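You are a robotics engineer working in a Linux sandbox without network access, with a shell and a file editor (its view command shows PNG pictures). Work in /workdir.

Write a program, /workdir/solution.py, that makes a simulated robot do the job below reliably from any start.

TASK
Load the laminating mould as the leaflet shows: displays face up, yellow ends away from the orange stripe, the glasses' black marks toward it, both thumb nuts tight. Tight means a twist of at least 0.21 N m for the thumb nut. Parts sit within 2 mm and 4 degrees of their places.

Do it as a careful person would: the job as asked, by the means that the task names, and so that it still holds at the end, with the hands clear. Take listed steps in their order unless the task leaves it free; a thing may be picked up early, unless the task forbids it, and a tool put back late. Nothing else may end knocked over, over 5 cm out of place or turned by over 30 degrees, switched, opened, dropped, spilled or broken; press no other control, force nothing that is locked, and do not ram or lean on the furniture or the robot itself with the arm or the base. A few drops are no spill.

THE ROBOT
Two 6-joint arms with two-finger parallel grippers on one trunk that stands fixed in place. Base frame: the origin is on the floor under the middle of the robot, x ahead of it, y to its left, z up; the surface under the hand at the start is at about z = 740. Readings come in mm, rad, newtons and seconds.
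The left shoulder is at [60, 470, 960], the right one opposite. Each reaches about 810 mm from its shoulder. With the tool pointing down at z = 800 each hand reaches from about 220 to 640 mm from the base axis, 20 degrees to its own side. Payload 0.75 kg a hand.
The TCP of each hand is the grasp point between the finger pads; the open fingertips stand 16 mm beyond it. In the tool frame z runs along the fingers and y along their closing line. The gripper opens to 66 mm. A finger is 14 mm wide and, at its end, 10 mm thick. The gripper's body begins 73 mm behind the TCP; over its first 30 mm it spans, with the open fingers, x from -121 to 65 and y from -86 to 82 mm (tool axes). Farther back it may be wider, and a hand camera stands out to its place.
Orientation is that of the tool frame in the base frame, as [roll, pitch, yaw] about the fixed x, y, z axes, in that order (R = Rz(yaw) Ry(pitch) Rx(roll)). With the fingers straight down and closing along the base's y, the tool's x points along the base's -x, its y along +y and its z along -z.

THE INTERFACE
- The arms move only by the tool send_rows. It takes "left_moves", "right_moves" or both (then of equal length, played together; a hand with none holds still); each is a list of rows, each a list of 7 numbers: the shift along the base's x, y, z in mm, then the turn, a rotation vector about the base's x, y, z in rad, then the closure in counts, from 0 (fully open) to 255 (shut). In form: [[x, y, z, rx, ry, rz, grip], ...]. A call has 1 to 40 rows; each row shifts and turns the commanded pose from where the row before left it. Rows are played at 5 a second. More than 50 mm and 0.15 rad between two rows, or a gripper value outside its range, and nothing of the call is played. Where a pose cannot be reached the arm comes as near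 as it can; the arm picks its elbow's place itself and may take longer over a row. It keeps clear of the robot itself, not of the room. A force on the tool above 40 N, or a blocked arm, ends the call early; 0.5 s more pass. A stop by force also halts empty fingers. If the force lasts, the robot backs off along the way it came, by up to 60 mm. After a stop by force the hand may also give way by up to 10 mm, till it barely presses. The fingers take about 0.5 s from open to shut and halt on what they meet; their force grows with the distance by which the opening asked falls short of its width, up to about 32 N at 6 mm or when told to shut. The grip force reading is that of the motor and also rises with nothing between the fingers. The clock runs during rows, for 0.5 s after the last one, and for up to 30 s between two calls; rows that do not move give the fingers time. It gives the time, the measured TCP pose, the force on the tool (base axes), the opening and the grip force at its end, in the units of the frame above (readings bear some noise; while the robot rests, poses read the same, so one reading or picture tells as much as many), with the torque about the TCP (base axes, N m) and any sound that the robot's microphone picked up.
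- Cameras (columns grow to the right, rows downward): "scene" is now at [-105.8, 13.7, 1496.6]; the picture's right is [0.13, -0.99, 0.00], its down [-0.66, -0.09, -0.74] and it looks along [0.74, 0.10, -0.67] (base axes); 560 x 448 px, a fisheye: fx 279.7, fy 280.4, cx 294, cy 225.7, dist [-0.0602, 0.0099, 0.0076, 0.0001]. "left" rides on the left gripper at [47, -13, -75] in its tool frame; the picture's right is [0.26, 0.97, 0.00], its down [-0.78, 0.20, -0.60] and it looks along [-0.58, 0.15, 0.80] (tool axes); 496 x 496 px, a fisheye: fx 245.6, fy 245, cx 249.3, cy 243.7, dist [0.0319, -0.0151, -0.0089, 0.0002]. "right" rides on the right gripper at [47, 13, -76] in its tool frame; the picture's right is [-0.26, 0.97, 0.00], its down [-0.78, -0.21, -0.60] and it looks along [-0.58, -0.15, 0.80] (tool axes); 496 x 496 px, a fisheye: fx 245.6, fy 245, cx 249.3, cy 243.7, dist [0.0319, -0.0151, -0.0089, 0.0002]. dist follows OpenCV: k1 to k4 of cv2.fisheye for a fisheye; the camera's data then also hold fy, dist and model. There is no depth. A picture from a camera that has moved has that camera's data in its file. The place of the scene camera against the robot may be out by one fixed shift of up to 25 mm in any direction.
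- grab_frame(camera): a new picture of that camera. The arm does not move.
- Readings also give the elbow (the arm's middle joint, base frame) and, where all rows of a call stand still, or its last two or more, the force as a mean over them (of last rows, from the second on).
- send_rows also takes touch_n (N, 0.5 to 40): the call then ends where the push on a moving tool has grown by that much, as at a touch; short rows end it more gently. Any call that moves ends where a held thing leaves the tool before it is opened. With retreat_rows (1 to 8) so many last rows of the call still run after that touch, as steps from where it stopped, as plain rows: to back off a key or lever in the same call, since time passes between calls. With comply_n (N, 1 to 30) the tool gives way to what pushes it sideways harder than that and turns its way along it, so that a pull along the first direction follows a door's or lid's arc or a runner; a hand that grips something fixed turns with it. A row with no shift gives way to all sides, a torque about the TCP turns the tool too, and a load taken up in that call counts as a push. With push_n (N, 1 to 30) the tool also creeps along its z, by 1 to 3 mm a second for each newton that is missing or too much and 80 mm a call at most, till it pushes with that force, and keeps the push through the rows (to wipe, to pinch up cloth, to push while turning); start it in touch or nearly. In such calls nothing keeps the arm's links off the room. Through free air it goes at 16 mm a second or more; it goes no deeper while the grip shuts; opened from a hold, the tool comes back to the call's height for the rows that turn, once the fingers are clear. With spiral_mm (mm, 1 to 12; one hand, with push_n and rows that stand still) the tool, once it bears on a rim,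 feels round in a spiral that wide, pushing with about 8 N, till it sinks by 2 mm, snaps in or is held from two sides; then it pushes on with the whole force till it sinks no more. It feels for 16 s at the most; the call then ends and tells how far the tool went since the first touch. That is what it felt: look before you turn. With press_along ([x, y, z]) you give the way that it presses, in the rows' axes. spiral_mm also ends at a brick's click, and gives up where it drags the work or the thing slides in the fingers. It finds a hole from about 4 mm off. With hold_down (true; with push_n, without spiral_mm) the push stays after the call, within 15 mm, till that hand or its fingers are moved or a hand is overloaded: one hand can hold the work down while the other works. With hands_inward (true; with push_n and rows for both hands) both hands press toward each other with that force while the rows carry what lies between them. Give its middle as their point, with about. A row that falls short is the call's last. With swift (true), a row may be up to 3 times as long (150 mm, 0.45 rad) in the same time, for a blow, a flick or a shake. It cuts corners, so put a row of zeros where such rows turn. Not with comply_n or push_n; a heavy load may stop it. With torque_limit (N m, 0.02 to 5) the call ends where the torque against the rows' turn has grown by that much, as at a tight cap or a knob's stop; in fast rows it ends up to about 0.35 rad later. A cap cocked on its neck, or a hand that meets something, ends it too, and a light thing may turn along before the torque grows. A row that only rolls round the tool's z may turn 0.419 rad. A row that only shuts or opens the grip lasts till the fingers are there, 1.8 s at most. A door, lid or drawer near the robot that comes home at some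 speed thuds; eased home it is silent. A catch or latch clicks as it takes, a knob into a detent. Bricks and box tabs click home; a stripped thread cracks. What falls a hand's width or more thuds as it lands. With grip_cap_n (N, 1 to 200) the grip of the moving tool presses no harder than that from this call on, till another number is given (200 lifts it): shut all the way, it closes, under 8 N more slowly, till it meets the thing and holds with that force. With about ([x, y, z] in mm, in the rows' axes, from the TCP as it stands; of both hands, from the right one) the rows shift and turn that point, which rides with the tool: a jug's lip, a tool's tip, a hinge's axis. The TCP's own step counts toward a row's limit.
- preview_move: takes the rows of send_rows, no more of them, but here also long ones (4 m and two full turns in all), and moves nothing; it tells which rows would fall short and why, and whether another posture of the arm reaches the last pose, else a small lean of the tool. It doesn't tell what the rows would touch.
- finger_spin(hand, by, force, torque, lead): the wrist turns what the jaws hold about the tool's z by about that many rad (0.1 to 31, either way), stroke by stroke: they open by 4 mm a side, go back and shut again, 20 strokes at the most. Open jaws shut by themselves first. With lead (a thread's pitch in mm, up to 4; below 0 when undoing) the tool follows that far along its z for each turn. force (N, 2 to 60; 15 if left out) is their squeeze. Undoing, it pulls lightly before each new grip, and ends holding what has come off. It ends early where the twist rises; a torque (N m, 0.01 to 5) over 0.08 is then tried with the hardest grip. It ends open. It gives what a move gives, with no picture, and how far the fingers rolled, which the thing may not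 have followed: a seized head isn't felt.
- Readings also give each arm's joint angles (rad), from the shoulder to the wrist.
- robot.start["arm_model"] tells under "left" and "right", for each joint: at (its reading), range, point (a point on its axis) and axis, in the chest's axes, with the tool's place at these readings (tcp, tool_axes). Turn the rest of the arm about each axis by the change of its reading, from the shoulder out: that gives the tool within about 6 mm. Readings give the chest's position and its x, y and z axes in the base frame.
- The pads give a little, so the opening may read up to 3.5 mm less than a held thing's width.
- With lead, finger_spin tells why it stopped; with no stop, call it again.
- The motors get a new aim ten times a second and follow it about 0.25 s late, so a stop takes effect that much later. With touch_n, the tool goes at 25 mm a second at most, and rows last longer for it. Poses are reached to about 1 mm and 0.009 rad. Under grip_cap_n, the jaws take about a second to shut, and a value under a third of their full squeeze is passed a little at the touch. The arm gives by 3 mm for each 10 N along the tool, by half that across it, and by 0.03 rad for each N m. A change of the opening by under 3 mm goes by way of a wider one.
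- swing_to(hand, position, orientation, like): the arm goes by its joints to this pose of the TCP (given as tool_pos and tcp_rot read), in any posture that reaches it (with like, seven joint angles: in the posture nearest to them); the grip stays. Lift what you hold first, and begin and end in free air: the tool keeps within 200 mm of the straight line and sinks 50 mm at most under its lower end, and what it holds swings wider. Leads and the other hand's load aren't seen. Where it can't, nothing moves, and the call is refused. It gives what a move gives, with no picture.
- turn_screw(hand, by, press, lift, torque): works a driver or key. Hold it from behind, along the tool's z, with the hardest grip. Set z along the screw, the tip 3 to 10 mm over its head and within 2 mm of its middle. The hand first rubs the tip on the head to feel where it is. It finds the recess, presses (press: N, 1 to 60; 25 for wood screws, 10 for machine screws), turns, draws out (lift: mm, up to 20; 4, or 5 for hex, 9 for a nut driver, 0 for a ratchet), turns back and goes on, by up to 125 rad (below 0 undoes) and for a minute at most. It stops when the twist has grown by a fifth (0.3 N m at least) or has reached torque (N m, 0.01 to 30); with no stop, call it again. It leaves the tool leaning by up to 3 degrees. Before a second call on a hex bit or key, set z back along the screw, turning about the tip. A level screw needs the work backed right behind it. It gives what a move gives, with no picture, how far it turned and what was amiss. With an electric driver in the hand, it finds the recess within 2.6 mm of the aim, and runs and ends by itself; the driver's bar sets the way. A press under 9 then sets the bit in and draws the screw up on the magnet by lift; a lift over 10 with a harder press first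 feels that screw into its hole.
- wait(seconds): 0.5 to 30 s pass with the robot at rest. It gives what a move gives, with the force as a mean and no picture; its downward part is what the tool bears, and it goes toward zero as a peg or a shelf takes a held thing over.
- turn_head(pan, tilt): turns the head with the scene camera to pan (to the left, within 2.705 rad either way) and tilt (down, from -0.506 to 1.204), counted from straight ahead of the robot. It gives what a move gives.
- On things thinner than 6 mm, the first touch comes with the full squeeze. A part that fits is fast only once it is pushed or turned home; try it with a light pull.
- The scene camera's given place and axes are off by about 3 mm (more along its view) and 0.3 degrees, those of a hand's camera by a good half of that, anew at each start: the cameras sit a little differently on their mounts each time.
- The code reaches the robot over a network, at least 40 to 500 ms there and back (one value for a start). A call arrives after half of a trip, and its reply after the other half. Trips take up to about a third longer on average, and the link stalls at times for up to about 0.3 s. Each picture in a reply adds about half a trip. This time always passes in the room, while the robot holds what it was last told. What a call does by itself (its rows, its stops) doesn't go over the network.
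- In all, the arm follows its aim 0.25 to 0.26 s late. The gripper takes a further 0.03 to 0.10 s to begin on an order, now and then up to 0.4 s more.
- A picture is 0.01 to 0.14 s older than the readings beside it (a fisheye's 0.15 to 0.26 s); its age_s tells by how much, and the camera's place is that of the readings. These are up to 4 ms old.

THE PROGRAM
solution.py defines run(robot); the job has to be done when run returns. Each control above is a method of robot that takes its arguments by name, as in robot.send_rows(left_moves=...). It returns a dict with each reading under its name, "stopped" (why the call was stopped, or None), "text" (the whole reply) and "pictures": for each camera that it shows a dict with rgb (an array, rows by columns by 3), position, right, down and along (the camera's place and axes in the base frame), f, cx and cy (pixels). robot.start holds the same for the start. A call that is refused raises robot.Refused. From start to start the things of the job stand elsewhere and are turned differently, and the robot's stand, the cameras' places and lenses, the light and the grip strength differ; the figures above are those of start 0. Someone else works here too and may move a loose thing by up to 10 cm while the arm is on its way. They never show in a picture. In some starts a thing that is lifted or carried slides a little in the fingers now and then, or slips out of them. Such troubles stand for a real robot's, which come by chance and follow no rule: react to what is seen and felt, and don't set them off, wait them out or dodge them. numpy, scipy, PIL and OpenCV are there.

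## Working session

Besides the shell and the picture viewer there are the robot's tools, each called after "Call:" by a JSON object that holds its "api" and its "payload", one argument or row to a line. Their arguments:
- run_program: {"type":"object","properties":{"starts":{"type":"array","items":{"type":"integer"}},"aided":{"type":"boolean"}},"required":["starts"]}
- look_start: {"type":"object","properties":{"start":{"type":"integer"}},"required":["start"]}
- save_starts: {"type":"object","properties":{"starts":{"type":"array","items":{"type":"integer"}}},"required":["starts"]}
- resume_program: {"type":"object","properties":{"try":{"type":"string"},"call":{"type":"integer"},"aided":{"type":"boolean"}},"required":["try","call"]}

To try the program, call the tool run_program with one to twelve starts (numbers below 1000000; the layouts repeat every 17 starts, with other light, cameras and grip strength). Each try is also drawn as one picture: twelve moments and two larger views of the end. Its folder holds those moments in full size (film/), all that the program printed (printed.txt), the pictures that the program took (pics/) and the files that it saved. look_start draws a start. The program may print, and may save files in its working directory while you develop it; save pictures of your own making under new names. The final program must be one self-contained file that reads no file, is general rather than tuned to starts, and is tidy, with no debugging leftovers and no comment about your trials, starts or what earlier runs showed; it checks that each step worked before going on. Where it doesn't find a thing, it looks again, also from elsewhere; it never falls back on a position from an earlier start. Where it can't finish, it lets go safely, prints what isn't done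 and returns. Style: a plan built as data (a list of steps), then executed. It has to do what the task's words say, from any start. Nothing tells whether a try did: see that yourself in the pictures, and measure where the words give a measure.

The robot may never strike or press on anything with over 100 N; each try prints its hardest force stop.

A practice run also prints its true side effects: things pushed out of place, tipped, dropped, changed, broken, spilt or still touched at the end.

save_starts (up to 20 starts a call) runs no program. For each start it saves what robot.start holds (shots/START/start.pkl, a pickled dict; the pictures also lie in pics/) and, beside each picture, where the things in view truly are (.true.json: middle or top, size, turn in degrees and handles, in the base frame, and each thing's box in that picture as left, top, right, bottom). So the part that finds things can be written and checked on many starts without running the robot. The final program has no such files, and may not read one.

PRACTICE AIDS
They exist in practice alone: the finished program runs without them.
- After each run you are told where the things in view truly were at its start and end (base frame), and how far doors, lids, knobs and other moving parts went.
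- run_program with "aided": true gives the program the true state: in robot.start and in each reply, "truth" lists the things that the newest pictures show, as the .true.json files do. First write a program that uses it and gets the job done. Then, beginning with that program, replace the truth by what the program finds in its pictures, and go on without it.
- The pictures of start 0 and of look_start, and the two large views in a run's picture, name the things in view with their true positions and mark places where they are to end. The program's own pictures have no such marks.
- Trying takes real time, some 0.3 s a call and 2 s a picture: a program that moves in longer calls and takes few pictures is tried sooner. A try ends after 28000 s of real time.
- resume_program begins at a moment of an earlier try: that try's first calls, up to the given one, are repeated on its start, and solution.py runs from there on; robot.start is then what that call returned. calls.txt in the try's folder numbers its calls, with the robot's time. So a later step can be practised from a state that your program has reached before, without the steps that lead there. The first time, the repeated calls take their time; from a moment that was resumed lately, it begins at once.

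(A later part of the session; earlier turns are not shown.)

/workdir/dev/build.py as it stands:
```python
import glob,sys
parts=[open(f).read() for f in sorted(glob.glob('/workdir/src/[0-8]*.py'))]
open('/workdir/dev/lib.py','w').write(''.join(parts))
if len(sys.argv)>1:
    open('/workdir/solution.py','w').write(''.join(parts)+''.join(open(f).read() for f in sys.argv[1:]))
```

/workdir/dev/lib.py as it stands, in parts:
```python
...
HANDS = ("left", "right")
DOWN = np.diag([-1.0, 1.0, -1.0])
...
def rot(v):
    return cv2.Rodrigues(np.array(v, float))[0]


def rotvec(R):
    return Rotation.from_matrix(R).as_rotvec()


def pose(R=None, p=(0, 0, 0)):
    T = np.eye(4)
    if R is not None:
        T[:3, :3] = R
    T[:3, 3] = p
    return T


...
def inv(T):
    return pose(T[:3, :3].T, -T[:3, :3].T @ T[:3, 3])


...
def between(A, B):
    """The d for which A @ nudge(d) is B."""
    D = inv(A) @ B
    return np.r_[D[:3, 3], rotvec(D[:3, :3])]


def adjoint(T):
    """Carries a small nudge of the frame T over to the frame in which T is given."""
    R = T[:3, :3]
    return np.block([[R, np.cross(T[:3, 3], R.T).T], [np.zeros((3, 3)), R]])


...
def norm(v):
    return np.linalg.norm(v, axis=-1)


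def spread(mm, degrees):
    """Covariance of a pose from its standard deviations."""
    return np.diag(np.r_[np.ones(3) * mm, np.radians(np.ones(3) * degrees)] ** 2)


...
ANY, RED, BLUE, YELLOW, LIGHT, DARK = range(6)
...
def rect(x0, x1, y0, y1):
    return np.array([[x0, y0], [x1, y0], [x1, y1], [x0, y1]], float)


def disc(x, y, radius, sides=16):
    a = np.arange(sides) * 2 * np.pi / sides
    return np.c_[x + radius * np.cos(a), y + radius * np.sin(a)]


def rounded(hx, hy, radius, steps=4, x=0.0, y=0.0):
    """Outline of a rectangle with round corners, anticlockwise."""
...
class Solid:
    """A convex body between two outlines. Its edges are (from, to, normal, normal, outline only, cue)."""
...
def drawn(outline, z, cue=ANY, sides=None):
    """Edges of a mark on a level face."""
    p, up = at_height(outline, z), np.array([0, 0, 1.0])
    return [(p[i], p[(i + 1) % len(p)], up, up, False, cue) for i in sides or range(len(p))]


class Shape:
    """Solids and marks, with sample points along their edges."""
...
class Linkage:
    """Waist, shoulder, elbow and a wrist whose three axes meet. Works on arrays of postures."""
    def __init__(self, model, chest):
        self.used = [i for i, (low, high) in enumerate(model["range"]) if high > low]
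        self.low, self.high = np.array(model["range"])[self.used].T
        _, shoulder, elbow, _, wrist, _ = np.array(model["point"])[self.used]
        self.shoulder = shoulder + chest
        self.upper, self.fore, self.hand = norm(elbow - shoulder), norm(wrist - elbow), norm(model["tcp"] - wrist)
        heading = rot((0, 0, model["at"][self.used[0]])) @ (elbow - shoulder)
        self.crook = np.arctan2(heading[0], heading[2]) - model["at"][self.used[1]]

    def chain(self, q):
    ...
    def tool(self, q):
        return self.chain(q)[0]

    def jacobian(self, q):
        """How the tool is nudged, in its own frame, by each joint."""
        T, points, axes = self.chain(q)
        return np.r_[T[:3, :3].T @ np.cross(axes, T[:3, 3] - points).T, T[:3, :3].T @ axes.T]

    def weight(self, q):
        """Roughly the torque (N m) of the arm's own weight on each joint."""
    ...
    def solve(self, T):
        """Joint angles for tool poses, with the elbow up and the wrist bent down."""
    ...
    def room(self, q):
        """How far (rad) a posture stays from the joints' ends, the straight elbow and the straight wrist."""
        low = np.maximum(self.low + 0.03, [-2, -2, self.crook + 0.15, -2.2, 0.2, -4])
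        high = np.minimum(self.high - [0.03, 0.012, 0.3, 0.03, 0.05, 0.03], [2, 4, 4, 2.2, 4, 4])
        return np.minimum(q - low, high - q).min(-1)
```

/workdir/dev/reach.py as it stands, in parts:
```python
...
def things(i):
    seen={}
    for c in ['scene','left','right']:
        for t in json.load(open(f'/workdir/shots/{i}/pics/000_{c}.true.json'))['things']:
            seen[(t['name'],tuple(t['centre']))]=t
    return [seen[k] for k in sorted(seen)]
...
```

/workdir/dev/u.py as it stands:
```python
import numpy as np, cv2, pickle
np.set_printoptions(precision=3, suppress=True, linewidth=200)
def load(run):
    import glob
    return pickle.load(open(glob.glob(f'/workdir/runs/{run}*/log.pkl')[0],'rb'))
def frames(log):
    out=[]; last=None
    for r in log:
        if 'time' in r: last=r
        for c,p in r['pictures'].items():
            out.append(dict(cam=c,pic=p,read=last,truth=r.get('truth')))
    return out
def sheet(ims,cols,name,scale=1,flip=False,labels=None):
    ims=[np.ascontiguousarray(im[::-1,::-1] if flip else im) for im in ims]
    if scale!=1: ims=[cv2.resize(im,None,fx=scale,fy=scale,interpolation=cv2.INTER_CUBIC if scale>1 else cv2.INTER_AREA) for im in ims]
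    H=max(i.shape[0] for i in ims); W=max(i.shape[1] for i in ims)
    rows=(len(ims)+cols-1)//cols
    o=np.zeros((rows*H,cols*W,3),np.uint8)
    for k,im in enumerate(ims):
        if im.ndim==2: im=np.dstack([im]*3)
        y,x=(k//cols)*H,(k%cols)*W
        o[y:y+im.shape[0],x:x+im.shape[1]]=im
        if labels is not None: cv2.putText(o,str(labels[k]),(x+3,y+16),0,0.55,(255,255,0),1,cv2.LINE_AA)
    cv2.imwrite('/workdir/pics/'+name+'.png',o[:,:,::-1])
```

```bash
cd /workdir && python - <<'E'
import re
s=open('src/40_linkage.py').read()
s=s.replace('''        heading = rot((0, 0, model["at"][self.used[0]])) @ (elbow - shoulder)
        self.crook = np.arctan2(heading[0], heading[2]) - model["at"][self.used[1]]
''','''        self.signs = np.where([1, 0, 0, 1, 0, 1], -np.sign(model["axis"][0][2]), 1)
        q = self.angles(model["at"])
        heading = rot((0, 0, q[0])) @ (elbow - shoulder)
        self.crook = np.arctan2(heading[0], heading[2]) - q[1]

    def angles(self, readings):
        """The readings, counted alike for both arms."""
        return np.array(readings)[self.used] * self.signs
''')
open('src/40_linkage.py','w').write(s)
E
cd dev && python build.py && cat > t6.py <<'E'
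from u import *
from lib import *
from kin import tool
L=load('005'); st=L[0]
for h in HANDS:
    K=Linkage(st['arm_model'][h],np.array([0,0,960.])); print(K.upper,K.fore,K.hand,K.crook)
    joints=lambda r,h:K.angles(r[h+'_joint angles'])
    R=[r for r in L if 'time' in r]
    q=np.array([joints(r,h) for r in R]); T=K.tool(q); E=np.array([np.r_[tool(r,h)[:3,3]-t[:3,3],np.degrees(between(t,tool(r,h))[3:])] for r,t in zip(R,T)])
    print(h,E.mean(0),E.std(0),abs(K.solve(T)-q).max(0))
    last=None
    if h=='left': continue
    for r in R[:75]:
        if 'cmd' in r and r['cmd'][0]==h:
            q=joints(r,h); c=K.solve(r['cmd'][1])
            if last is not None: print(r['time'],np.round((c-q)*1000).astype(int),np.round((q-last)*1000).astype(int),K.weight(q)[[1,2,4]], 'OUT' if 'reach' in r['text'] else '')
            last=q
print([r['text'] for r in L if 'out of reach' in r['text']][0]); print([r['text'] for r in load('004') if r.get('stopped')][:1])
E
python t6.py
```

```text
305.9074042909063 299.96294771187996 199.73968058450478 0.19607616598057248
left [ 0.75  -0.156  0.15   0.003 -0.071 -0.087] [0.487 0.303 0.334 0.046 0.05  0.088] [0. 0. 0. 0. 0. 0.]
305.87379750478794 300.05094567423043 199.7445618784151 0.1957033716455887
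right [-0.027  0.012 -0.158 -0.019 -0.049  0.047] [0.62  0.625 0.66  0.069 0.09  0.084] [0. 0. 0. 0. 0. 0.]
59.3 [ -2  18 -36  10  11  -4] [-353  452 -127    2 -326 -351] [ 6.503  2.929 -0.005] 
60.9 [ -2  23 -28  10  14  -4] [   0  104   31    0 -152    0] [6.703 2.687 0.007] 
63.7 [ -2  16 -28  21   3 -15] [  0   7   0 -11  11 811] [ 6.704  2.66  -0.006] 
66.5 [ -4   2  -7  21 -26 -12] [  2  14 -21   0  29 767] [ 6.759  2.659 -0.022] 
69.5 [ -4  -4   3   5 -37   3] [  0   6 -10  16  11 815] [ 6.786  2.662 -0.026] 
75.7 [  5   6 -27   3  16  -8] [  104   178  -274  -266   378 -2175] [ 7.42   2.664 -0.227] 
78.6 [  0  -5 -25  -5  17   3] [ -108  -177   302   276  -432 -1025] [ 6.747  2.619 -0.009] 
81.4 [  2  -5 -23 -23   0  15] [  -2    0   -2   18   17 -782] [ 6.741  2.612 -0.019] 
86.0 [ -5  -2 -21  -4  16  11] [-230 -103  333  822 -332  648] [ 5.935  2.233 -0.069] 
90.6 [ -2   4  -4 -26 -35  35] [  485   -45    63 -1725   -19  3494] [ 5.695  2.192 -0.076] 
95.2 [ -5  21 -45   7  17  -7] [ -230   340  -906   873   648 -2532] [ 7.963  3.161 -0.005] 
96.6 [ -5  22 -37   7  20  -7] [  0  53  13   0 -77   0] [8.041 3.083 0.003] 
98.6 [  3  40 -93   4  42  -4] [  87  321 -569 -262  564   85] [ 8.711  3.118 -0.213] 
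101.8 [ -7  -9 -22  -4  15   2] [ -317  -456  1071  1157 -1030  -996] [ 7.094  2.559 -0.07 ] 
104.2 [  2  16 -32   5  11  -2] [ 179   42 -368 -893  435  862] [ 7.691  3.015 -0.004] 
107.6 [-10   2 -16  16  -8  -1] [-199   94 -434    5  158  785] [8.442 3.481 0.124] 
109.6 [-10   3  -3  16 -16  -3] [  0  34  54   0 -96   0] [8.489 3.435 0.13 ] 
111.8 [-10   3  -8  23 -11  -7] [ 0  0  5 -7 -5  4] [8.485 3.431 0.13 ] 
113.8 [-10   3 -10  18 -11  -7] [0 0 2 5 0 0] [8.483 3.429 0.128] 
116.0 [-10   3 -15  18  -4  -7] [ 0  0  5  0 -7  0] [8.48  3.426 0.13 ] 
118.2 [-10   3 -20  18  -1  -7] [ 0  0  5  0 -3  0] [8.475 3.421 0.128] 
120.3 [-10   3 -20  18  -4  -7] [0 0 0 0 3 0] [8.473 3.419 0.126] 
122.5 [-10   2 -18  18  -8  -7] [ 0  1 -2  0  4  0] [8.474 3.417 0.124] 
125.9 [  4  -9  -1   7   1 -12] [ 311 -645  897   -5  -67 -665] [ 5.446  2.988 -0.006] 
126.8 [ 5 -5 -8  7 -1 -9] [2 0 2 0 4 0] [ 5.439  2.981 -0.01 ] 
127.6 [  2  -2 -13   9  -2  -7] [ 5  0  0 -2  2  0] [ 5.437  2.98  -0.012] 
128.4 [  5   1 -17   9  -1  -4] [0 0 0 0 1 0] [ 5.437  2.979 -0.012] 
129.2 [  6   4 -20   9  -1  -1] [ 2  0 -2  0  2  0] [ 5.44   2.982 -0.012] 
130.0 [  3   7 -22   9   0   0] [ 5  0 -3  0  0  1] [ 5.447  2.989 -0.01 ] 
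130.9 [  4  11 -22  10   0   1] [ 2  0 -5 -1  2  2] [ 5.457  2.999 -0.008] 
131.7 [  3  14 -21  10  -1  -1] [ 3  0 -6  0  2  4] [ 5.469  3.011 -0.005] 
132.5 [  1  16 -23  10   1  -2] [ 4  1 -3  0  0  3] [ 5.478  3.015 -0.004] 
133.3 [ -1  13 -16  10  -1  -4] [ 0  0 -2  0  0  0] [ 5.483  3.02  -0.002] 
134.1 [ -3  10 -11  10  -2  -6] [0 0 0 0 0 0] [ 5.483  3.02  -0.002] 
135.0 [-6  6 -6 10 -4 -9] [0 0 0 0 0 0] [ 5.483  3.02  -0.002] 
135.8 [ -8   3  -5  10  -3 -11] [ 0  0  4  0 -2  0] [ 5.475  3.012 -0.004] 
136.6 [-11   0  -1  10  -5 -14] [0 0 1 0 0 0] [ 5.473  3.01  -0.005] 
137.4 [-12  -3  -1  10  -7 -15] [-2  0  4  0  0 -2] [ 5.464  3.001 -0.007] 
138.2 [-12  -3  -6  10  -4 -14] [-2 -3 10  0 -4 -3] [ 5.435  2.988 -0.009] 
139.1 [-13  -5  -3  10  -5 -15] [-2 -2  2  0 -1 -2] [ 5.426  2.989 -0.009] 
139.9 [-12  -5  -5  10  -4 -15] [-3 -3  7  0 -2 -2] [ 5.403  2.981 -0.01 ] 
140.7 [-11  -1 -10  10  -4 -15] [-4 -7  9  0 -2 -3] [ 5.363  2.978 -0.01 ] 
141.5 [-13  -4  -5  10  -5 -16] [-1  0  0  0  0 -2] [ 5.363  2.978 -0.01 ] 
142.3 [-11  -3  -3  10  -5 -15] [-4 -4  3  0 -2 -3] [ 5.346  2.982 -0.008] 
143.2 [-11  -3  -5  10  -5 -14] [-3 -3  6  0 -1 -4] [ 5.325  2.975 -0.009] 
144.0 [-11  -3  -5  10  -7 -15] [-2 -4  5  0  0 -1] [ 5.301  2.973 -0.01 ] 
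144.8 [-11   1  -7  10  -6 -14] [-3 -7  7  0 -2 -4] [ 5.266  2.974 -0.009] 
145.6 [-12  -2  -5  10  -8 -15] [-2  0  2  0  0 -2] [ 5.262  2.97  -0.01 ] 
146.4 [ -9   1  -9  10  -2 -12] [ 0  0  0  0 -4  0] [ 5.265  2.973 -0.007] 
147.3 [ -6   4 -14  10  -1  -9] [0 0 0 0 0 0] [ 5.265  2.973 -0.007] 
148.1 [ -4   8 -19  10   1  -7] [0 0 0 0 0 0] [ 5.265  2.973 -0.007] 
148.9 [ -1  11 -17  10  -2  -4] [ 0  0 -6  0  4  0] [ 5.276  2.984 -0.006] 
time: 40.6
left_tool_pos: [319.7, 404.1, 795.9]
left_tcp_rot: [-3.141, 0.386, -3.14]
left_ft_force: [0.3, 0.0, -1.2]
left_moment: [0.04, 0.01, 0.0]
left_finger_gap: 65.7
left_grip_force: 0.1
left_joint angles: [0.342, 0.054, 0.0, 2.677, -1.239, 0.134, 1.557]
left_elbow: [134.5, 443.5, 1254.5]
left hand out of reach, approached as far as the arm can: row 1 (row 1: the arm can't take that pose from this posture; short by 22.0 mm and 0.087 rad)
right_tool_pos: [376.6, -301.9, 1000.0]
right_tcp_rot: [3.135, -0.01, 3.136]
right_ft_force: [1.0, 0.5, -0.3]
right_moment: [0.02, 0.0, -0.02]
right_finger_gap: 66.0
right_grip_force: 0.0
right_joint angles: [0.482, 0.023, 0.0, 1.745, 0.012, 1.381, 0.482]
right_elbow: [118.4, -441.2, 1258.1]
left joints allow a turn about the tool's z of: [4.538, -1.571]
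chest position: [-0.9, -0.9, 959.5]
chest axes: [[1.0, 0.0, 0.0], [0.0, 1.0, 0.0], [0.0, 0.0, 1.0]]
head pan, tilt: [0.246, 0.642]
[]
```

```bash
cd /workdir && cat > src/25_parts.py <<'E'

# ---------------------------------------------------------------- the parts (mm; z = 0 is the underside)

# The mould's x runs along its long side, its y toward the orange stripe.
DECK, BED, BAY, PIN_Y, STUD_X, STUD_TOP = 12.0, 22.0, 48.0, 70.35, 104.0, 53.0


def mould_shape():
    solids = [Solid(rect(-119, 119, -84.2, 84.2), 1.3, DECK, cue=BLUE)]
    for side in (-1, 1):
        x = side * BAY
        solids.append(Solid(rect(x - 24.9, x + 24.9, -55.9, 55.9), DECK, BED))
        solids.append(Solid(disc(side * STUD_X, 0, 3.95), DECK, 50.5, edges="rim side foot"))
        for pin in itertools.product((x - 22, x + 22), (-PIN_Y, PIN_Y)):
            solids.append(Solid(disc(*pin, 2.95, 12), DECK, 20.5, edges="side foot"))
            solids.append(Solid(disc(*pin, 2.95, 12), 20.5, 24.5, disc(*pin, 1.2, 12), edges="side rim"))
    return Shape(solids, drawn(rect(-119, 119, 79, 84.2), DECK, YELLOW, [0]))


def guide_shape():
    """The origin lies between the two holes; the arms point along y."""
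    solids = [Solid(rect(-37, 37, -7, 7.2), 0, 18.6, cue=LIGHT),
              Solid(rect(-29.4, 29.4, 2.8, 7.2), 18.6, 21.6, rect(-29.4, 29.4, 2.8, 3.55))]
    for side in (-1, 1):
        arm, ridge = (rect(*sorted((side * inner, side * 37)), 7.2, 21.1) for inner in (29.4, 31.8))
        solids += [Solid(arm, 0, 18.6, cue=LIGHT), Solid(arm, 18.6, 21.7, ridge, cue=LIGHT)]
    return Shape(solids, drawn(disc(-22, 0, 3.43), 18.6, DARK) + drawn(disc(22, 0, 3.43), 18.6, DARK), step=1.5)


def plate_shape():
    solids = [Solid(rect(-118, 118, -62, 62), 6, 12, cue=BLUE, edges="top side"),
              Solid(rounded(9.7, 31.8, 2, 2), 12, 37.8, edges="rim foot", cue=DARK)]
    solids += [Solid(rect(x - 27, x + 27, -54, 54), 0, 6, edges="") for x in (-BAY, BAY)]
    return Shape(solids, drawn(disc(-STUD_X, 0, 4.84), 12) + drawn(disc(STUD_X, 0, 4.84), 12))


def nut_shape():
    solids = [Solid(disc(0, 0, 15, 12), 4.7, 16, cue=YELLOW), Solid(disc(0, 0, 8, 12), 0, 4.7, edges="")]
    return Shape(solids, drawn(disc(0, 0, 4.5, 12), 16, DARK), step=1.5)


MOULD, GUIDE, PLATE, NUT = mould_shape(), guide_shape(), plate_shape(), nut_shape()
E
cat > src/45_belief.py <<'E'

# ---------------------------------------------------------------- what is known, and how well

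class Belief:
    """One Gaussian over the errors of the arms and cameras and the poses of the things."""

    def __init__(self):
        self.cov = np.zeros((0, 0))
        self.members = []

    def enrol(self, member, cov):
        member.slot = np.arange(len(cov)) + len(self.cov)
        self.cov = np.pad(self.cov, (0, len(cov)))
        self.members.append(member)
        self.reset(member.slot, cov)

    def reset(self, slot, cov):
        self.cov[slot] = self.cov[:, slot] = 0
        self.loosen(slot, cov)

    def loosen(self, slot, cov):
        self.cov[np.ix_(slot, slot)] += cov

    def step(self, frame, local, slot=None):
        """A frame within a frame. Each is a pose, and how the errors nudge it."""
        J = adjoint(inv(local)) @ frame[1]
        if slot is not None:
            J[:, slot] += np.eye(6)
        return frame[0] @ local, J

    def base(self):
        return np.eye(4), np.zeros((6, len(self.cov)))

    def relative(self, outer, inner):
        """The pose of one frame in another, how the errors nudge it, and its covariance."""
        (A, Ja), (B, Jb) = outer(), inner()
        T = inv(A) @ B
        H = Jb - adjoint(inv(T)) @ Ja
        return T, H, H @ self.cov @ H.T + spread(0.02, 0.005)

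    def learn(self, outer, inner, T, info):
        """Takes in a fit: T is the pose found under this belief, info what the picture added."""
        for _ in range(3):
            now, H, cov = self.relative(outer, inner)
            change = self.cov @ H.T @ np.linalg.solve(cov, between(now, T))
            for member in self.members:
                member.correct(change[member.slot])
        link = self.cov @ H.T
        self.cov -= link @ np.linalg.solve(np.eye(6) + info @ cov, info) @ link.T
        self.cov = (self.cov + self.cov.T) / 2
E
cat > src/50_arm.py <<'E'

# ---------------------------------------------------------------- driving an arm

class Servo:
    """Learns how far the command has to lead the joints, for their sag and their friction."""

    def __init__(self, linkage, q):
        self.linkage = linkage
        self.aim = linkage.tool(q)
        self.sag = np.zeros(6)
        self.band = np.array([0.006, 0.009, 0.009, 0.009, 0.003, 0.007])
        self.cov = np.diag(np.r_[np.zeros(6), [0, 0.002, 0.005, 0.02, 0.02, 0], 0.4 * self.band] ** 2)
        self.doubt(6.0)

    def doubt(self, mm):
        self.cov[:6, :6] += spread(mm, mm / 6)

    def rows(self, path, ways):
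        """The shifts and turns that bring the joints along the path, each moving its way (-1, 0 or 1)."""
        q = np.clip(path + self.sag * self.linkage.weight(path) + self.band * ways, self.linkage.low + 0.002, self.linkage.high - 0.002)
        q[:, 2] = np.maximum(q[:, 2], self.linkage.crook + 0.1)
        return self.linkage.tool(q)

    def learn(self, aim, q, ways):
        """Compares the joints with the command that led them there."""
        weight, c = self.linkage.weight(q), self.linkage.solve(aim)
        back = np.kron(np.eye(2), aim[:3, :3].T)
        H = np.c_[-np.linalg.solve(self.linkage.jacobian(c), back), np.diag(weight), np.diag(ways)]
        miss = c - q - self.sag * weight - self.band * ways
        noise = np.diag(np.where(ways == 0, self.band, 0.002) ** 2)
        if miss @ np.linalg.solve(H @ self.cov @ H.T + noise, miss) > 25:
            self.doubt(3.0)
        gain = self.cov @ H.T @ np.linalg.inv(H @ self.cov @ H.T + noise)
        self.cov -= gain @ H @ self.cov
        d = gain @ miss
        self.aim = pose(rot(d[3:6]) @ self.aim[:3, :3], self.aim[:3, 3] + d[:3])
        self.sag, self.band = self.sag + d[6:12], np.maximum(self.band + d[12:], 0.001)
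E
cat > dev/e1.py <<'E'
import pickle
def run(robot):
    st=robot.start; log=[st]; rng=np.random.default_rng(1)
    K={h:Linkage(st['arm_model'][h],np.array([0,0,960.])) for h in HANDS}
    for h,sg in (('left',1),('right',-1)):
        k=K[h]; q=k.angles(st[h+'_joint angles']); aim=k.tool(q); cq=q
        def go(qt,step,hold,tag):
            nonlocal aim,cq
            n=int(max(norm(k.tool(qt)[:3,3]-aim[:3,3])/step,abs(qt-cq).max()/(step/400),norm(between(aim,k.tool(qt))[3:])/(step/400)))+1
            Ts=k.tool(cq+(qt-cq)*np.arange(1,n+1)[:,None]/n); rows=[]
            for T in Ts:
                rows.append([*map(float,T[:3,3]-aim[:3,3]),*map(float,rotvec(T[:3,:3]@aim[:3,:3].T)),0]); aim=T
            rows+=[[0]*7]*hold
            while rows:
                r=robot.send_rows(**{h+'_moves':rows[:40]}); rows=rows[40:]
            cq=qt; r['cmd']=(h,aim.copy()); r['tag']=tag; log.append(r)
            if r['stopped'] or 'reach' in r['text']: print(r['text'])
        go(k.solve(pose(DOWN,[330,sg*520,1000])),30,0,'park')
    for h,sg in (('left',1),('right',-1)):
        k=K[h]; r=[r for r in log if r.get('cmd',[0])[0]==h][-1]; aim=r['cmd'][1]; cq=k.solve(aim)
        for i in range(14):
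            while True:
                T=pose(rot(rng.normal(size=3)*[0.25,0.25,0])@rot((0,0,rng.uniform(-2,2)))@DOWN,[rng.uniform(280,540),sg*rng.uniform(-30,400),rng.uniform(870,900)])
                qt=k.solve(T)
                if k.room(qt)>0.03 and T[2,2]<-0.9: break
            go(qt,30,0,'big'); go(qt,30,1,'wait')
            if i%3==0: go(qt,30,8,'wait')
            for j in range(3):
                go(cq+rng.choice([-1,1],6)*[.03,.03,.04,.04,.03,.04]*([1,1,1,1,1,1] if j else 1) if j!=1 else 2*qt-cq,4,1,'small')
        go(k.solve(pose(DOWN,[330,sg*520,1000])),30,0,'park')
    pickle.dump([{a:b for a,b in r.items() if a!='pictures'} for r in log],open('log.pkl','wb'))
E
python dev/build.py dev/e1.py
```

```text
(no output)
```

Call:
{"api": "run_program", "payload": {
  "starts": [1,2,3,4]
}}

```text
start 1: the program ran to its end; ended at 470 s after 156 calls; force stops 0; side effects: none; picture: runs/006_start1/film.png
truly, at the start (base frame, mm): laminating mould middle [376.0, 135.0, 766.0], turned -90.0 degrees; end guide middle [367.0, -129.0, 751.0], turned 163.0 degrees; end guide middle [309.0, -55.0, 751.0], turned -164.0 degrees; end guide middle [606.0, -86.0, 751.0], turned -44.0 degrees; end guide middle [524.0, -125.0, 751.0], turned -67.0 degrees; silicone pad middle [537.0, 432.0, 753.0], turned 161.0 degrees; silicone pad middle [587.0, 86.0, 752.0], turned 63.0 degrees; bare display middle [661.0, 383.0, 741.0], turned -176.0 degrees; bare display middle [533.0, 211.0, 754.0], turned -27.0 degrees; cover glass middle [634.0, 354.0, 749.0], turned -68.0 degrees; cover glass middle [551.0, 183.0, 752.0], turned 81.0 degrees; press plate middle [381.0, 405.0, 759.0], turned -82.0 degrees; thumb nut middle [627.0, -163.0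, 748.0], turned 90.0 degrees; thumb nut middle [431.0, -72.0, 748.0], turned -176.0 degrees; sheet rest middle [563.0, 250.0, 745.0], turned -90.0 degrees; battery cell middle [345.0, -305.0, 743.0], turned -84.0 degrees
truly, at the end (base frame, mm): laminating mould middle [376.0, 135.0, 766.0], turned -90.0 degrees; end guide middle [367.0, -129.0, 751.0], turned 163.0 degrees; end guide middle [309.0, -55.0, 751.0], turned -164.0 degrees; end guide middle [606.0, -86.0, 751.0], turned -44.0 degrees; end guide middle [524.0, -125.0, 751.0], turned -67.0 degrees; silicone pad middle [537.0, 432.0, 753.0], turned 161.0 degrees; silicone pad middle [587.0, 86.0, 752.0], turned 63.0 degrees; bare display middle [661.0, 383.0, 741.0], turned -176.0 degrees; bare display middle [533.0, 211.0, 754.0], turned -27.0 degrees; cover glass middle [634.0, 354.0, 749.0], turned -68.0 degrees; cover glass middle [551.0, 183.0, 752.0], turned 81.0 degrees; press plate middle [381.0, 405.0, 759.0], turned -82.0 degrees; thumb nut middle [627.0, -163.0, 748.0], turned 90.0 degrees; thumb nut middle [431.0, -72.0, 748.0], turned -176.0 degrees; battery cell middle [345.0, -370.0, 743.0], turned -90.0 degrees; earpiece middle [425.0, -370.0, 743.0], turned -96.0 degrees

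start 2: the program ran to its end; ended at 463 s after 156 calls; force stops 0; side effects: none; picture: runs/006_start2/film.png
truly, at the start (base frame, mm): laminating mould middle [364.0, 21.0, 766.0], turned -93.0 degrees; end guide middle [422.0, -205.0, 751.0], turned -1.0 degrees; end guide middle [317.0, -197.0, 751.0], turned 159.0 degrees; end guide middle [563.0, -282.0, 751.0], turned 143.0 degrees; end guide middle [392.0, -288.0, 751.0], turned -147.0 degrees; silicone pad middle [526.0, 388.0, 753.0], turned 87.0 degrees; silicone pad middle [648.0, 302.0, 749.0], turned 153.0 degrees; bare display middle [525.0, 31.0, 752.0], turned 165.0 degrees; bare display middle [615.0, 4.0, 752.0], turned -36.0 degrees; cover glass middle [545.0, 285.0, 752.0], turned -77.0 degrees; cover glass middle [590.0, -83.0, 752.0], turned 88.0 degrees; press plate middle [328.0, 329.0, 759.0], turned -92.0 degrees; thumb nut middle [481.0, -153.0, 748.0], turned 51.0 degrees; thumb nut middle [621.0, -151.0, 748.0], turned 45.0 degrees; sheet rest middle [563.0, 150.0, 745.0], turned -90.0 degrees; battery cell middle [345.0, -405.0, 743.0], turned -84.0 degrees
truly, at the end (base frame, mm): laminating mould middle [364.0, 21.0, 766.0], turned -93.0 degrees; end guide middle [422.0, -205.0, 751.0], turned -1.0 degrees; end guide middle [317.0, -197.0, 751.0], turned 159.0 degrees; end guide middle [563.0, -282.0, 751.0], turned 143.0 degrees; end guide middle [392.0, -288.0, 751.0], turned -147.0 degrees; silicone pad middle [526.0, 388.0, 753.0], turned 87.0 degrees; silicone pad middle [648.0, 302.0, 749.0], turned 153.0 degrees; bare display middle [525.0, 31.0, 752.0], turned 165.0 degrees; bare display middle [615.0, 4.0, 752.0], turned -36.0 degrees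; cover glass middle [545.0, 285.0, 752.0], turned -77.0 degrees; cover glass middle [590.0, -83.0, 752.0], turned 88.0 degrees; press plate middle [328.0, 329.0, 759.0], turned -92.0 degrees; thumb nut middle [481.0, -153.0, 748.0], turned 51.0 degrees; thumb nut middle [621.0, -151.0, 748.0], turned 45.0 degrees; battery cell middle [345.0, -470.0, 743.0], turned -90.0 degrees; earpiece middle [425.0, -470.0, 743.0], turned -96.0 degrees
time: 196.7
left_tool_pos: [538.3, 241.1, 903.1]
left_tcp_rot: [-2.838, -0.318, 2.688]
left_ft_force: [-0.3, -0.9, -2.2]
left_moment: [-0.01, -0.05, -0.05]
left_finger_gap: 66.3
left_grip_force: 0.1
left_joint angles: [0.346, 1.166, 0.0, 0.199, 0.312, 2.105, 0.054]
left_elbow: [342.0, 368.7, 1022.8]
left hand out of reach, approached as far as the arm can: row 15 (row 15: the arm is stretched; short by 5.0 mm and 0.017 rad)
right_tool_pos: [330.8, -519.0, 1003.9]
right_tcp_rot: [3.124, -0.002, 3.14]
right_ft_force: [0.1, 0.6, 0.9]
right_moment: [-0.01, 0.05, -0.01]
right_finger_gap: 65.7
right_grip_force: 0.0
right_joint angles: [-0.19, -0.257, 0.0, 2.032, 0.016, 1.372, -0.194]
right_elbow: [43.8, -466.8, 1265.9]
left joints allow a turn about the tool's z of: [3.142, -2.967]
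chest position: [0.5, 0.7, 960.7]
chest axes: [[1.0, 0.0, 0.0], [0.0, 1.0, 0.0], [0.0, 0.0, 1.0]]
head pan, tilt: [0.175, 0.956]

start 3: the program ran to its end; ended at 487 s after 156 calls; force stops 0; side effects: none; picture: runs/006_start3/film.png
truly, at the start (base frame, mm): laminating mould middle [357.0, 159.0, 766.0], turned -85.0 degrees; end guide middle [335.0, -58.0, 751.0], turned 91.0 degrees; end guide middle [353.0, -213.0, 751.0], turned 153.0 degrees; end guide middle [503.0, -117.0, 751.0], turned 151.0 degrees; end guide middle [658.0, -86.0, 751.0], turned -125.0 degrees; silicone pad middle [555.0, 492.0, 750.0], turned 63.0 degrees; silicone pad middle [633.0, 365.0, 750.0], turned -112.0 degrees; bare display middle [557.0, 87.0, 754.0], turned -77.0 degrees; bare display middle [623.0, 244.0, 750.0], turned 122.0 degrees; cover glass middle [618.0, 196.0, 752.0], turned 171.0 degrees; cover glass middle [563.0, 108.0, 752.0], turned -26.0 degrees; press plate middle [375.0, 439.0, 759.0], turned -75.0 degrees; thumb nut middle [489.0, -213.0, 748.0], turned -97.0 degrees; thumb nut middle [435.0, -46.0, 748.0], turned -46.0 degrees; sheet rest middle [557.0, 234.0, 745.0], turned -90.0 degrees; battery cell middle [345.0, -305.0, 743.0], turned -84.0 degrees
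truly, at the end (base frame, mm): laminating mould middle [357.0, 159.0, 766.0], turned -85.0 degrees; end guide middle [335.0, -58.0, 751.0], turned 91.0 degrees; end guide middle [353.0, -213.0, 751.0], turned 153.0 degrees; end guide middle [503.0, -117.0, 751.0], turned 151.0 degrees; end guide middle [658.0, -86.0, 751.0], turned -125.0 degrees; silicone pad middle [555.0, 492.0, 750.0], turned 63.0 degrees; silicone pad middle [633.0, 365.0, 750.0], turned -112.0 degrees; bare display middle [557.0, 87.0, 754.0], turned -77.0 degrees; bare display middle [623.0, 244.0, 750.0], turned 122.0 degrees; cover glass middle [618.0, 196.0, 752.0], turned 171.0 degrees; cover glass middle [563.0, 108.0, 752.0], turned -26.0 degrees; press plate middle [375.0, 439.0, 759.0], turned -75.0 degrees; thumb nut middle [489.0, -213.0, 748.0], turned -97.0 degrees; thumb nut middle [435.0, -46.0, 748.0], turned -46.0 degrees; battery cell middle [345.0, -370.0, 743.0], turned -90.0 degrees; earpiece middle [425.0, -370.0, 743.0], turned -96.0 degrees

start 4: the program ran to its end; ended at 523 s after 156 calls; force stops 0; side effects: none; picture: runs/006_start4/film.png
truly, at the start (base frame, mm): laminating mould middle [364.0, 34.0, 766.0], turned -86.0 degrees; end guide middle [326.0, -245.0, 751.0], turned 162.0 degrees; end guide middle [442.0, -170.0, 751.0], turned 74.0 degrees; end guide middle [405.0, -305.0, 751.0], turned 179.0 degrees; end guide middle [520.0, -191.0, 751.0], turned 100.0 degrees; silicone pad middle [513.0, 130.0, 753.0], turned 6.0 degrees; silicone pad middle [640.0, 289.0, 749.0], turned 23.0 degrees; bare display middle [566.0, 238.0, 752.0], turned 64.0 degrees; bare display middle [593.0, 58.0, 752.0], turned 143.0 degrees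; cover glass middle [617.0, 267.0, 756.0], turned 43.0 degrees; cover glass middle [585.0, -21.0, 753.0], turned 65.0 degrees; press plate middle [341.0, 335.0, 759.0], turned -94.0 degrees; thumb nut middle [629.0, -264.0, 748.0], turned 134.0 degrees; thumb nut middle [608.0, -153.0, 748.0], turned -178.0 degrees; sheet rest middle [555.0, 173.0, 745.0], turned -93.0 degrees
truly, at the end (base frame, mm): laminating mould middle [364.0, 34.0, 766.0], turned -86.0 degrees; end guide middle [326.0, -245.0, 751.0], turned 162.0 degrees; end guide middle [442.0, -170.0, 751.0], turned 74.0 degrees; end guide middle [405.0, -305.0, 751.0], turned 179.0 degrees; end guide middle [520.0, -191.0, 751.0], turned 100.0 degrees; silicone pad middle [513.0, 130.0, 753.0], turned 6.0 degrees; silicone pad middle [640.0, 289.0, 749.0], turned 23.0 degrees; bare display middle [566.0, 238.0, 752.0], turned 64.0 degrees; bare display middle [593.0, 58.0, 752.0], turned 143.0 degrees; cover glass middle [617.0, 267.0, 756.0], turned 43.0 degrees; cover glass middle [585.0, -21.0, 753.0], turned 65.0 degrees; press plate middle [341.0, 335.0, 759.0], turned -94.0 degrees; thumb nut middle [629.0, -264.0, 748.0], turned 134.0 degrees; thumb nut middle [608.0, -153.0, 748.0], turned -178.0 degrees; battery cell middle [345.0, -470.0, 743.0], turned -90.0 degrees; earpiece middle [425.0, -470.0, 743.0], turned -96.0 degrees
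```

```bash
ls /workdir/runs
```

```text
002_start1
003_start1
004_start1
005_start1
006_start1
006_start2
006_start3
006_start4
```

```bash
cd /workdir; stat -c '%y %n' runs/006*/log.pkl runs/006*/film.png; cd dev; cat > t7.py <<'E'
from u import *
from lib import *
import glob
for run in (1,2,4):
  L=pickle.load(open(f'/workdir/runs/006_start{run}/log.pkl','rb')); st=L[0]
  for h in HANDS:
    K=Linkage(st['arm_model'][h],np.array([0,0,960.])); last=K.angles(st[h+'_joint angles']); rows=[]; t=0
    for r in L[1:]:
        if r['cmd'][0]==h:
            q=K.angles(r[h+'_joint angles']); c=K.solve(r['cmd'][1])
            if run==1 and h=='left' and len(rows)<45: print('%5s %5.1f'%(r['tag'],r['time']-t),np.round((c-q)*1000).astype(int),np.round((q-last)*1000).astype(int),K.weight(q)[[1,2,4]].round(1), q[2])
            rows.append((r['tag'],r['cmd'][1],c,q,q-last)); last=q
        t=r['time']
    A=[];y=[];J=[]
    for tag,T,c,q,dq in rows:
        if tag!='small': continue
        w=K.weight(q); H=np.c_[-np.linalg.solve(K.jacobian(c),np.kron(np.eye(2),T[:3,:3].T)),np.diag(w),np.diag(np.sign(dq)),np.diag(np.sign(dq)*abs(w)),np.eye(6)]
        for j in range(6):
            if abs(dq[j])>0.008: A.append(H[j]); y.append((c-q)[j]); J.append(j)
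    A=np.array(A);y=np.array(y);J=np.array(J)
    for name,sd in (('no load-fric',np.r_[[6]*3,[.02]*3,[.01]*6,[.02]*6,[1e-9]*6,[1e-9]*6]),('all',np.r_[[6]*3,[.02]*3,[.01]*6,[.02]*6,[.003]*6,[.01]*6])):
        x=np.linalg.solve(A.T@A/0.002**2+np.diag(sd**-2),A.T@y/0.002**2); e=y-A@x
        print(run,h,name,'rms',np.array([e[J==j].std() for j in range(6)])*1000,'off',x[:3].round(1),'sag',(x[6:12]*1000).round(1),'band',(x[12:18]*1000).round(1),(x[18:24]*1000).round(1))
E
python t7.py
```

```text
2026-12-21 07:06:08.702209212 +0000 runs/006_start1/log.pkl
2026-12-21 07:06:03.924007919 +0000 runs/006_start2/log.pkl
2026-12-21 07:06:12.376459621 +0000 runs/006_start3/log.pkl
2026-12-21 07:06:36.478786439 +0000 runs/006_start4/log.pkl
1970-01-01 00:00:00.000000000 +0000 runs/006_start1/film.png
1970-01-01 00:00:00.000000000 +0000 runs/006_start2/film.png
1970-01-01 00:00:00.000000000 +0000 runs/006_start3/film.png
1970-01-01 00:00:00.000000000 +0000 runs/006_start4/film.png
 park   2.4 [ -3  -5  17 -10 -15  -3] [-601 -395  464   10  -87 -599] [ 3.   3.3 -0. ] 2.03
  big   8.0 [  3 -10  12  17 -35   2] [ 953  765 -622   55   94 2728] [ 6.7  3.  -0.2] 1.408
 wait   1.0 [  3 -10  12  16 -35   0] [0 0 0 1 0 2] [ 6.7  3.  -0.2] 1.408
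 wait   2.5 [  3 -10  13  16 -35   0] [ 0  0 -1  0  0  0] [ 6.7  3.  -0.2] 1.407
small   2.0 [-11 -35  34  21 -41 -21] [-16  -5  19  35 -24 -19] [ 6.7  3.  -0.2] 1.426
small   3.0 [  3 -17  26  14 -42  -4] [ 46  42 -72 -73  61  63] [ 6.9  3.  -0.2] 1.354
small   4.3 [ -4 -11  31  19 -48 -14] [ 37  24  35  35  36 -30] [ 6.9  2.9 -0.2] 1.389
  big   9.7 [ 11   8  -5 -26 -15  10] [   80    23   -92  -117  -378 -3077] [7.3 3.3 0.1] 1.297
 wait   1.0 [ 11   8  -5 -26 -15  14] [ 0  0  0  0  0 -4] [7.3 3.3 0.1] 1.297
small   2.2 [ -3   9  -3 -27 -22  14] [-16  29 -42 -39 -23 -40] [7.5 3.3 0.1] 1.255
small   3.6 [ 10 -16   7 -17 -20  17] [ 47 -35  70  70  58  77] [7.3 3.2 0. ] 1.325
small   4.0 [ 11   8   9 -19 -18  22] [-31   6  38  42 -32  35] [7.2 3.1 0. ] 1.363
  big  10.1 [  2 -41  90  13 -92  15] [   2  237 -541  -91  272 3245] [8.3 3.4 0. ] 0.822
 wait   1.0 [  2 -43  90  13 -92  12] [0 2 0 0 0 3] [8.3 3.4 0. ] 0.822
small   2.6 [ -5 -39  88  16 -89  12] [-23  26 -38  37  27  40] [8.4 3.4 0. ] 0.784
small   4.6 [ 10 -66  95  13 -89   7] [ 45 -33  73 -77 -60 -75] [8.3 3.4 0. ] 0.857
small   2.0 [ -5 -63  90  18 -87   4] [-15 -33  45  35  28 -37] [8.1 3.4 0. ] 0.902
  big   6.0 [ -4   0  25  12 -27  -8] [ -460  -726  1175    35  -386 -1869] [ 4.3  2.8 -0. ] 2.077
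 wait   1.0 [ -4   0  25  14 -29  -8] [ 0  0  0 -2  2  0] [ 4.3  2.8 -0. ] 2.077
 wait   2.4 [ -4   0  25  14 -29  -8] [0 0 0 0 0 0] [ 4.3  2.8 -0. ] 2.077
small   3.3 [ -4  23  11  15 -23 -15] [ 30   7  54  39 -36 -33] [ 4.2  2.7 -0.1] 2.131
small   3.9 [-17   0  -1   7 -17  -7] [-47 -37 -68 -72  54  72] [ 4.2  2.9 -0. ] 2.063
small   1.8 [ -4  16  -1  14 -16  -7] [ 17  14 -40  33  29  40] [ 4.4  2.9 -0. ] 2.023
  big   7.4 [ -2 -10  25 -12 -48  -9] [ -282   487  -672   294   344 -2484] [ 6.9  3.1 -0.1] 1.351
 wait   1.0 [ -2 -12  27 -12 -48  -9] [ 0  2 -2  0  0  0] [ 6.9  3.1 -0.1] 1.349
small   2.2 [  1 -29  32 -20 -41   0] [-33 -13  35 -32  23 -49] [ 6.8  3.  -0.2] 1.384
small   3.5 [  9 -11  22 -15 -40   3] [ 52  42 -70  75 -61  77] [ 7.1  3.1 -0.1] 1.314
small   2.2 [  9  -4   8 -14 -33   3] [ 30  23 -26  39 -37  40] [ 7.2  3.2 -0.1] 1.288
  big   2.4 [  9 -21  32 -35 -51  23] [   3 -405  625 -267 -494 -220] [5.2 3.  0.1] 1.913
 wait   1.0 [  9 -19  29 -29 -49  24] [ 0 -2  3 -6 -2 -1] [5.2 3.  0.1] 1.916
small   1.8 [ -2   2  15 -23 -52  19] [-19   9 -26  34 -27 -35] [5.3 3.1 0.2] 1.89
small   2.9 [ 13 -16  34 -31 -53  37] [ 45 -42  61 -72  61  62] [5.  3.  0.1] 1.951
small   3.0 [ 11   5  28 -27 -45  29] [ 32   9  46 -44  22  48] [4.9 2.9 0. ] 1.997
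  big   5.4 [ 8 19 -9 -5 -6 13] [ 328  166 -229  -52  391 1773] [ 5.6  2.7 -0.2] 1.768
 wait   1.0 [ 6 19 -7 -5 -6 13] [ 2  0 -2  0  0  0] [ 5.6  2.7 -0.2] 1.766
 wait   2.4 [ 6 19 -6 -5 -6 13] [ 0  0 -1  0  0  0] [ 5.6  2.7 -0.2] 1.765
small   2.9 [  7  -2  10 -10  -9  -1] [ 29  -9  24 -35  33 -26] [ 5.5  2.7 -0.2] 1.789
small   5.0 [-10  16  -7  -5  -7  11] [-43  42 -63  75 -62  68] [ 5.8  2.8 -0.2] 1.726
small   1.8 [ 10  -5   8  -8 -10  11] [ 10  -9  25 -37 -27  40] [ 5.7  2.8 -0.2] 1.751
  big   2.4 [-10   7  -3  -8  -9  15] [ -64   35 -119 -179 -413  173] [6.4 3.2 0.2] 1.632
 wait   1.0 [-10   7  -3  -8  -2  14] [ 0  0  0  0 -7  1] [6.4 3.3 0.2] 1.632
small   2.1 [ -8 -11   2  -3   4   2] [-32 -12  35  35  24 -28] [6.3 3.2 0.2] 1.667
small   3.0 [  7  11 -13  -9  -2  12] [ 45  38 -65 -74 -54  70] [6.6 3.3 0.2] 1.602
small   3.0 [  9   6  -6 -13  -2  14] [ 28  35 -47 -36 -30 -42] [6.8 3.3 0.2] 1.555
  big   4.2 [ -7 -16  24  39 -23 -29] [ 269 -150  237  460  191 1180] [5.7 3.  0.1] 1.792
1 left no load-fric rms [ 6.563 11.78  19.647 16.31  22.087 12.611] off [-1.3 -4.3 13.8] sag [ 0.  -4.9  0.6 10.3  6.2 -0. ] band [7.9 9.4 6.6 3.6 0.1 6.7] [ 0.  0.  0.  0. -0. -0.]
1 left all rms [ 6.532 11.392 18.557 15.58  21.33  11.473] off [-4.2 -8.6 17.5] sag [ 0.  -0.9 17.3 25.3  0.  -0. ] band [6.8 0.7 5.7 3.3 1.4 6.7] [ 0.   1.3  0.5  4.1 -9.4 -0. ]
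1 right no load-fric rms [ 7.615  7.752 14.246 18.758 14.913 14.085] off [-0.5  0.4 12.6] sag [ 0.  -3.4 -1.5  9.7 28.   0. ] band [ 5.6 10.   6.6  1.4  1.2  4.1] [ 0.  0.  0.  0. -0. -0.]
1 right all rms [ 8.299  6.632 12.659 18.763 14.415 14.002] off [-2.2  5.6 10.3] sag [ 0.  -6.3 -6.   8.3 15.9  0. ] band [ 5.3  5.6 -0.6  0.6  2.1  4.1] [ 0.   0.8  2.3  8.5 -8.8 -0. ]
2 left no load-fric rms [ 7.256 11.66  22.58  15.505 22.967 10.545] off [ 0.8 -3.9 15.7] sag [  0.   -4.7  -0.8 -20.  -12.2   0. ] band [5.4 6.4 5.  3.  0.7 6.8] [ 0. -0. -0.  0. -0. -0.]
2 left all rms [ 7.023 11.201 20.634 15.358 21.424  9.811] off [-2.3 -5.9 16.6] sag [  0.   -3.1  34.3  16.1 -29.    0. ] band [ 5.  21.8 34.9  2.9  1.6  6.7] [ 0.  -2.3 -9.2 10.9 -9.4 -0. ]
2 right no load-fric rms [ 6.983  9.339 17.67  17.191 15.247 12.43 ] off [-2.6  2.  14.3] sag [ 0.  -4.7  1.5 14.  38.2  0. ] band [ 5.4 10.1  6.3  1.6  3.1  3.5] [ 0.  0.  0.  0. -0.  0.]
2 right all rms [ 6.746  9.232 16.784 17.359 14.417 11.896] off [-2.7  4.3 12.2] sag [ 0.  -6.8  7.9 16.7 29.5  0. ] band [  5.2   4.1 -34.5   0.5   5.1   3.5] [  0.    1.   13.3  11.1 -16.9   0. ]
4 left no load-fric rms [ 7.625  9.18  15.957 16.551 18.545 13.601] off [ 1.5 -2.3 12. ] sag [  0.   -3.   -3.2 -14.9  -4.6  -0. ] band [5.  9.  4.4 3.6 0.9 8.8] [ 0. -0. -0.  0. -0. -0.]
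4 left all rms [ 7.719  8.829 15.496 16.396 17.918 13.396] off [-0.4 -2.6 11. ] sag [ 0.  -4.4 11.2 11.4 -8.3 -0. ] band [ 5.3 15.1 21.5  3.6  1.4  8.9] [ 0.  -0.9 -5.4  8.1 -9.5  0. ]
4 right no load-fric rms [ 6.897  8.832 19.395 17.94  19.181 13.628] off [-4.8  1.   8.8] sag [ 0.  -3.4  1.4 15.3 39.   0. ] band [ 4.9 10.2  9.8  1.7  0.3  2.9] [ 0.  0.  0.  0. -0. -0.]
4 right all rms [ 7.757  8.041 17.355 17.815 18.099 13.434] off [-6.6  8.4  5.6] sag [ 0.  -7.3  2.9  7.6 24.5  0. ] band [ 4.6  6.4 -9.7  1.4  1.4  3.3] [ 0.   0.7  6.5  2.6 -8.9 -0. ]
```

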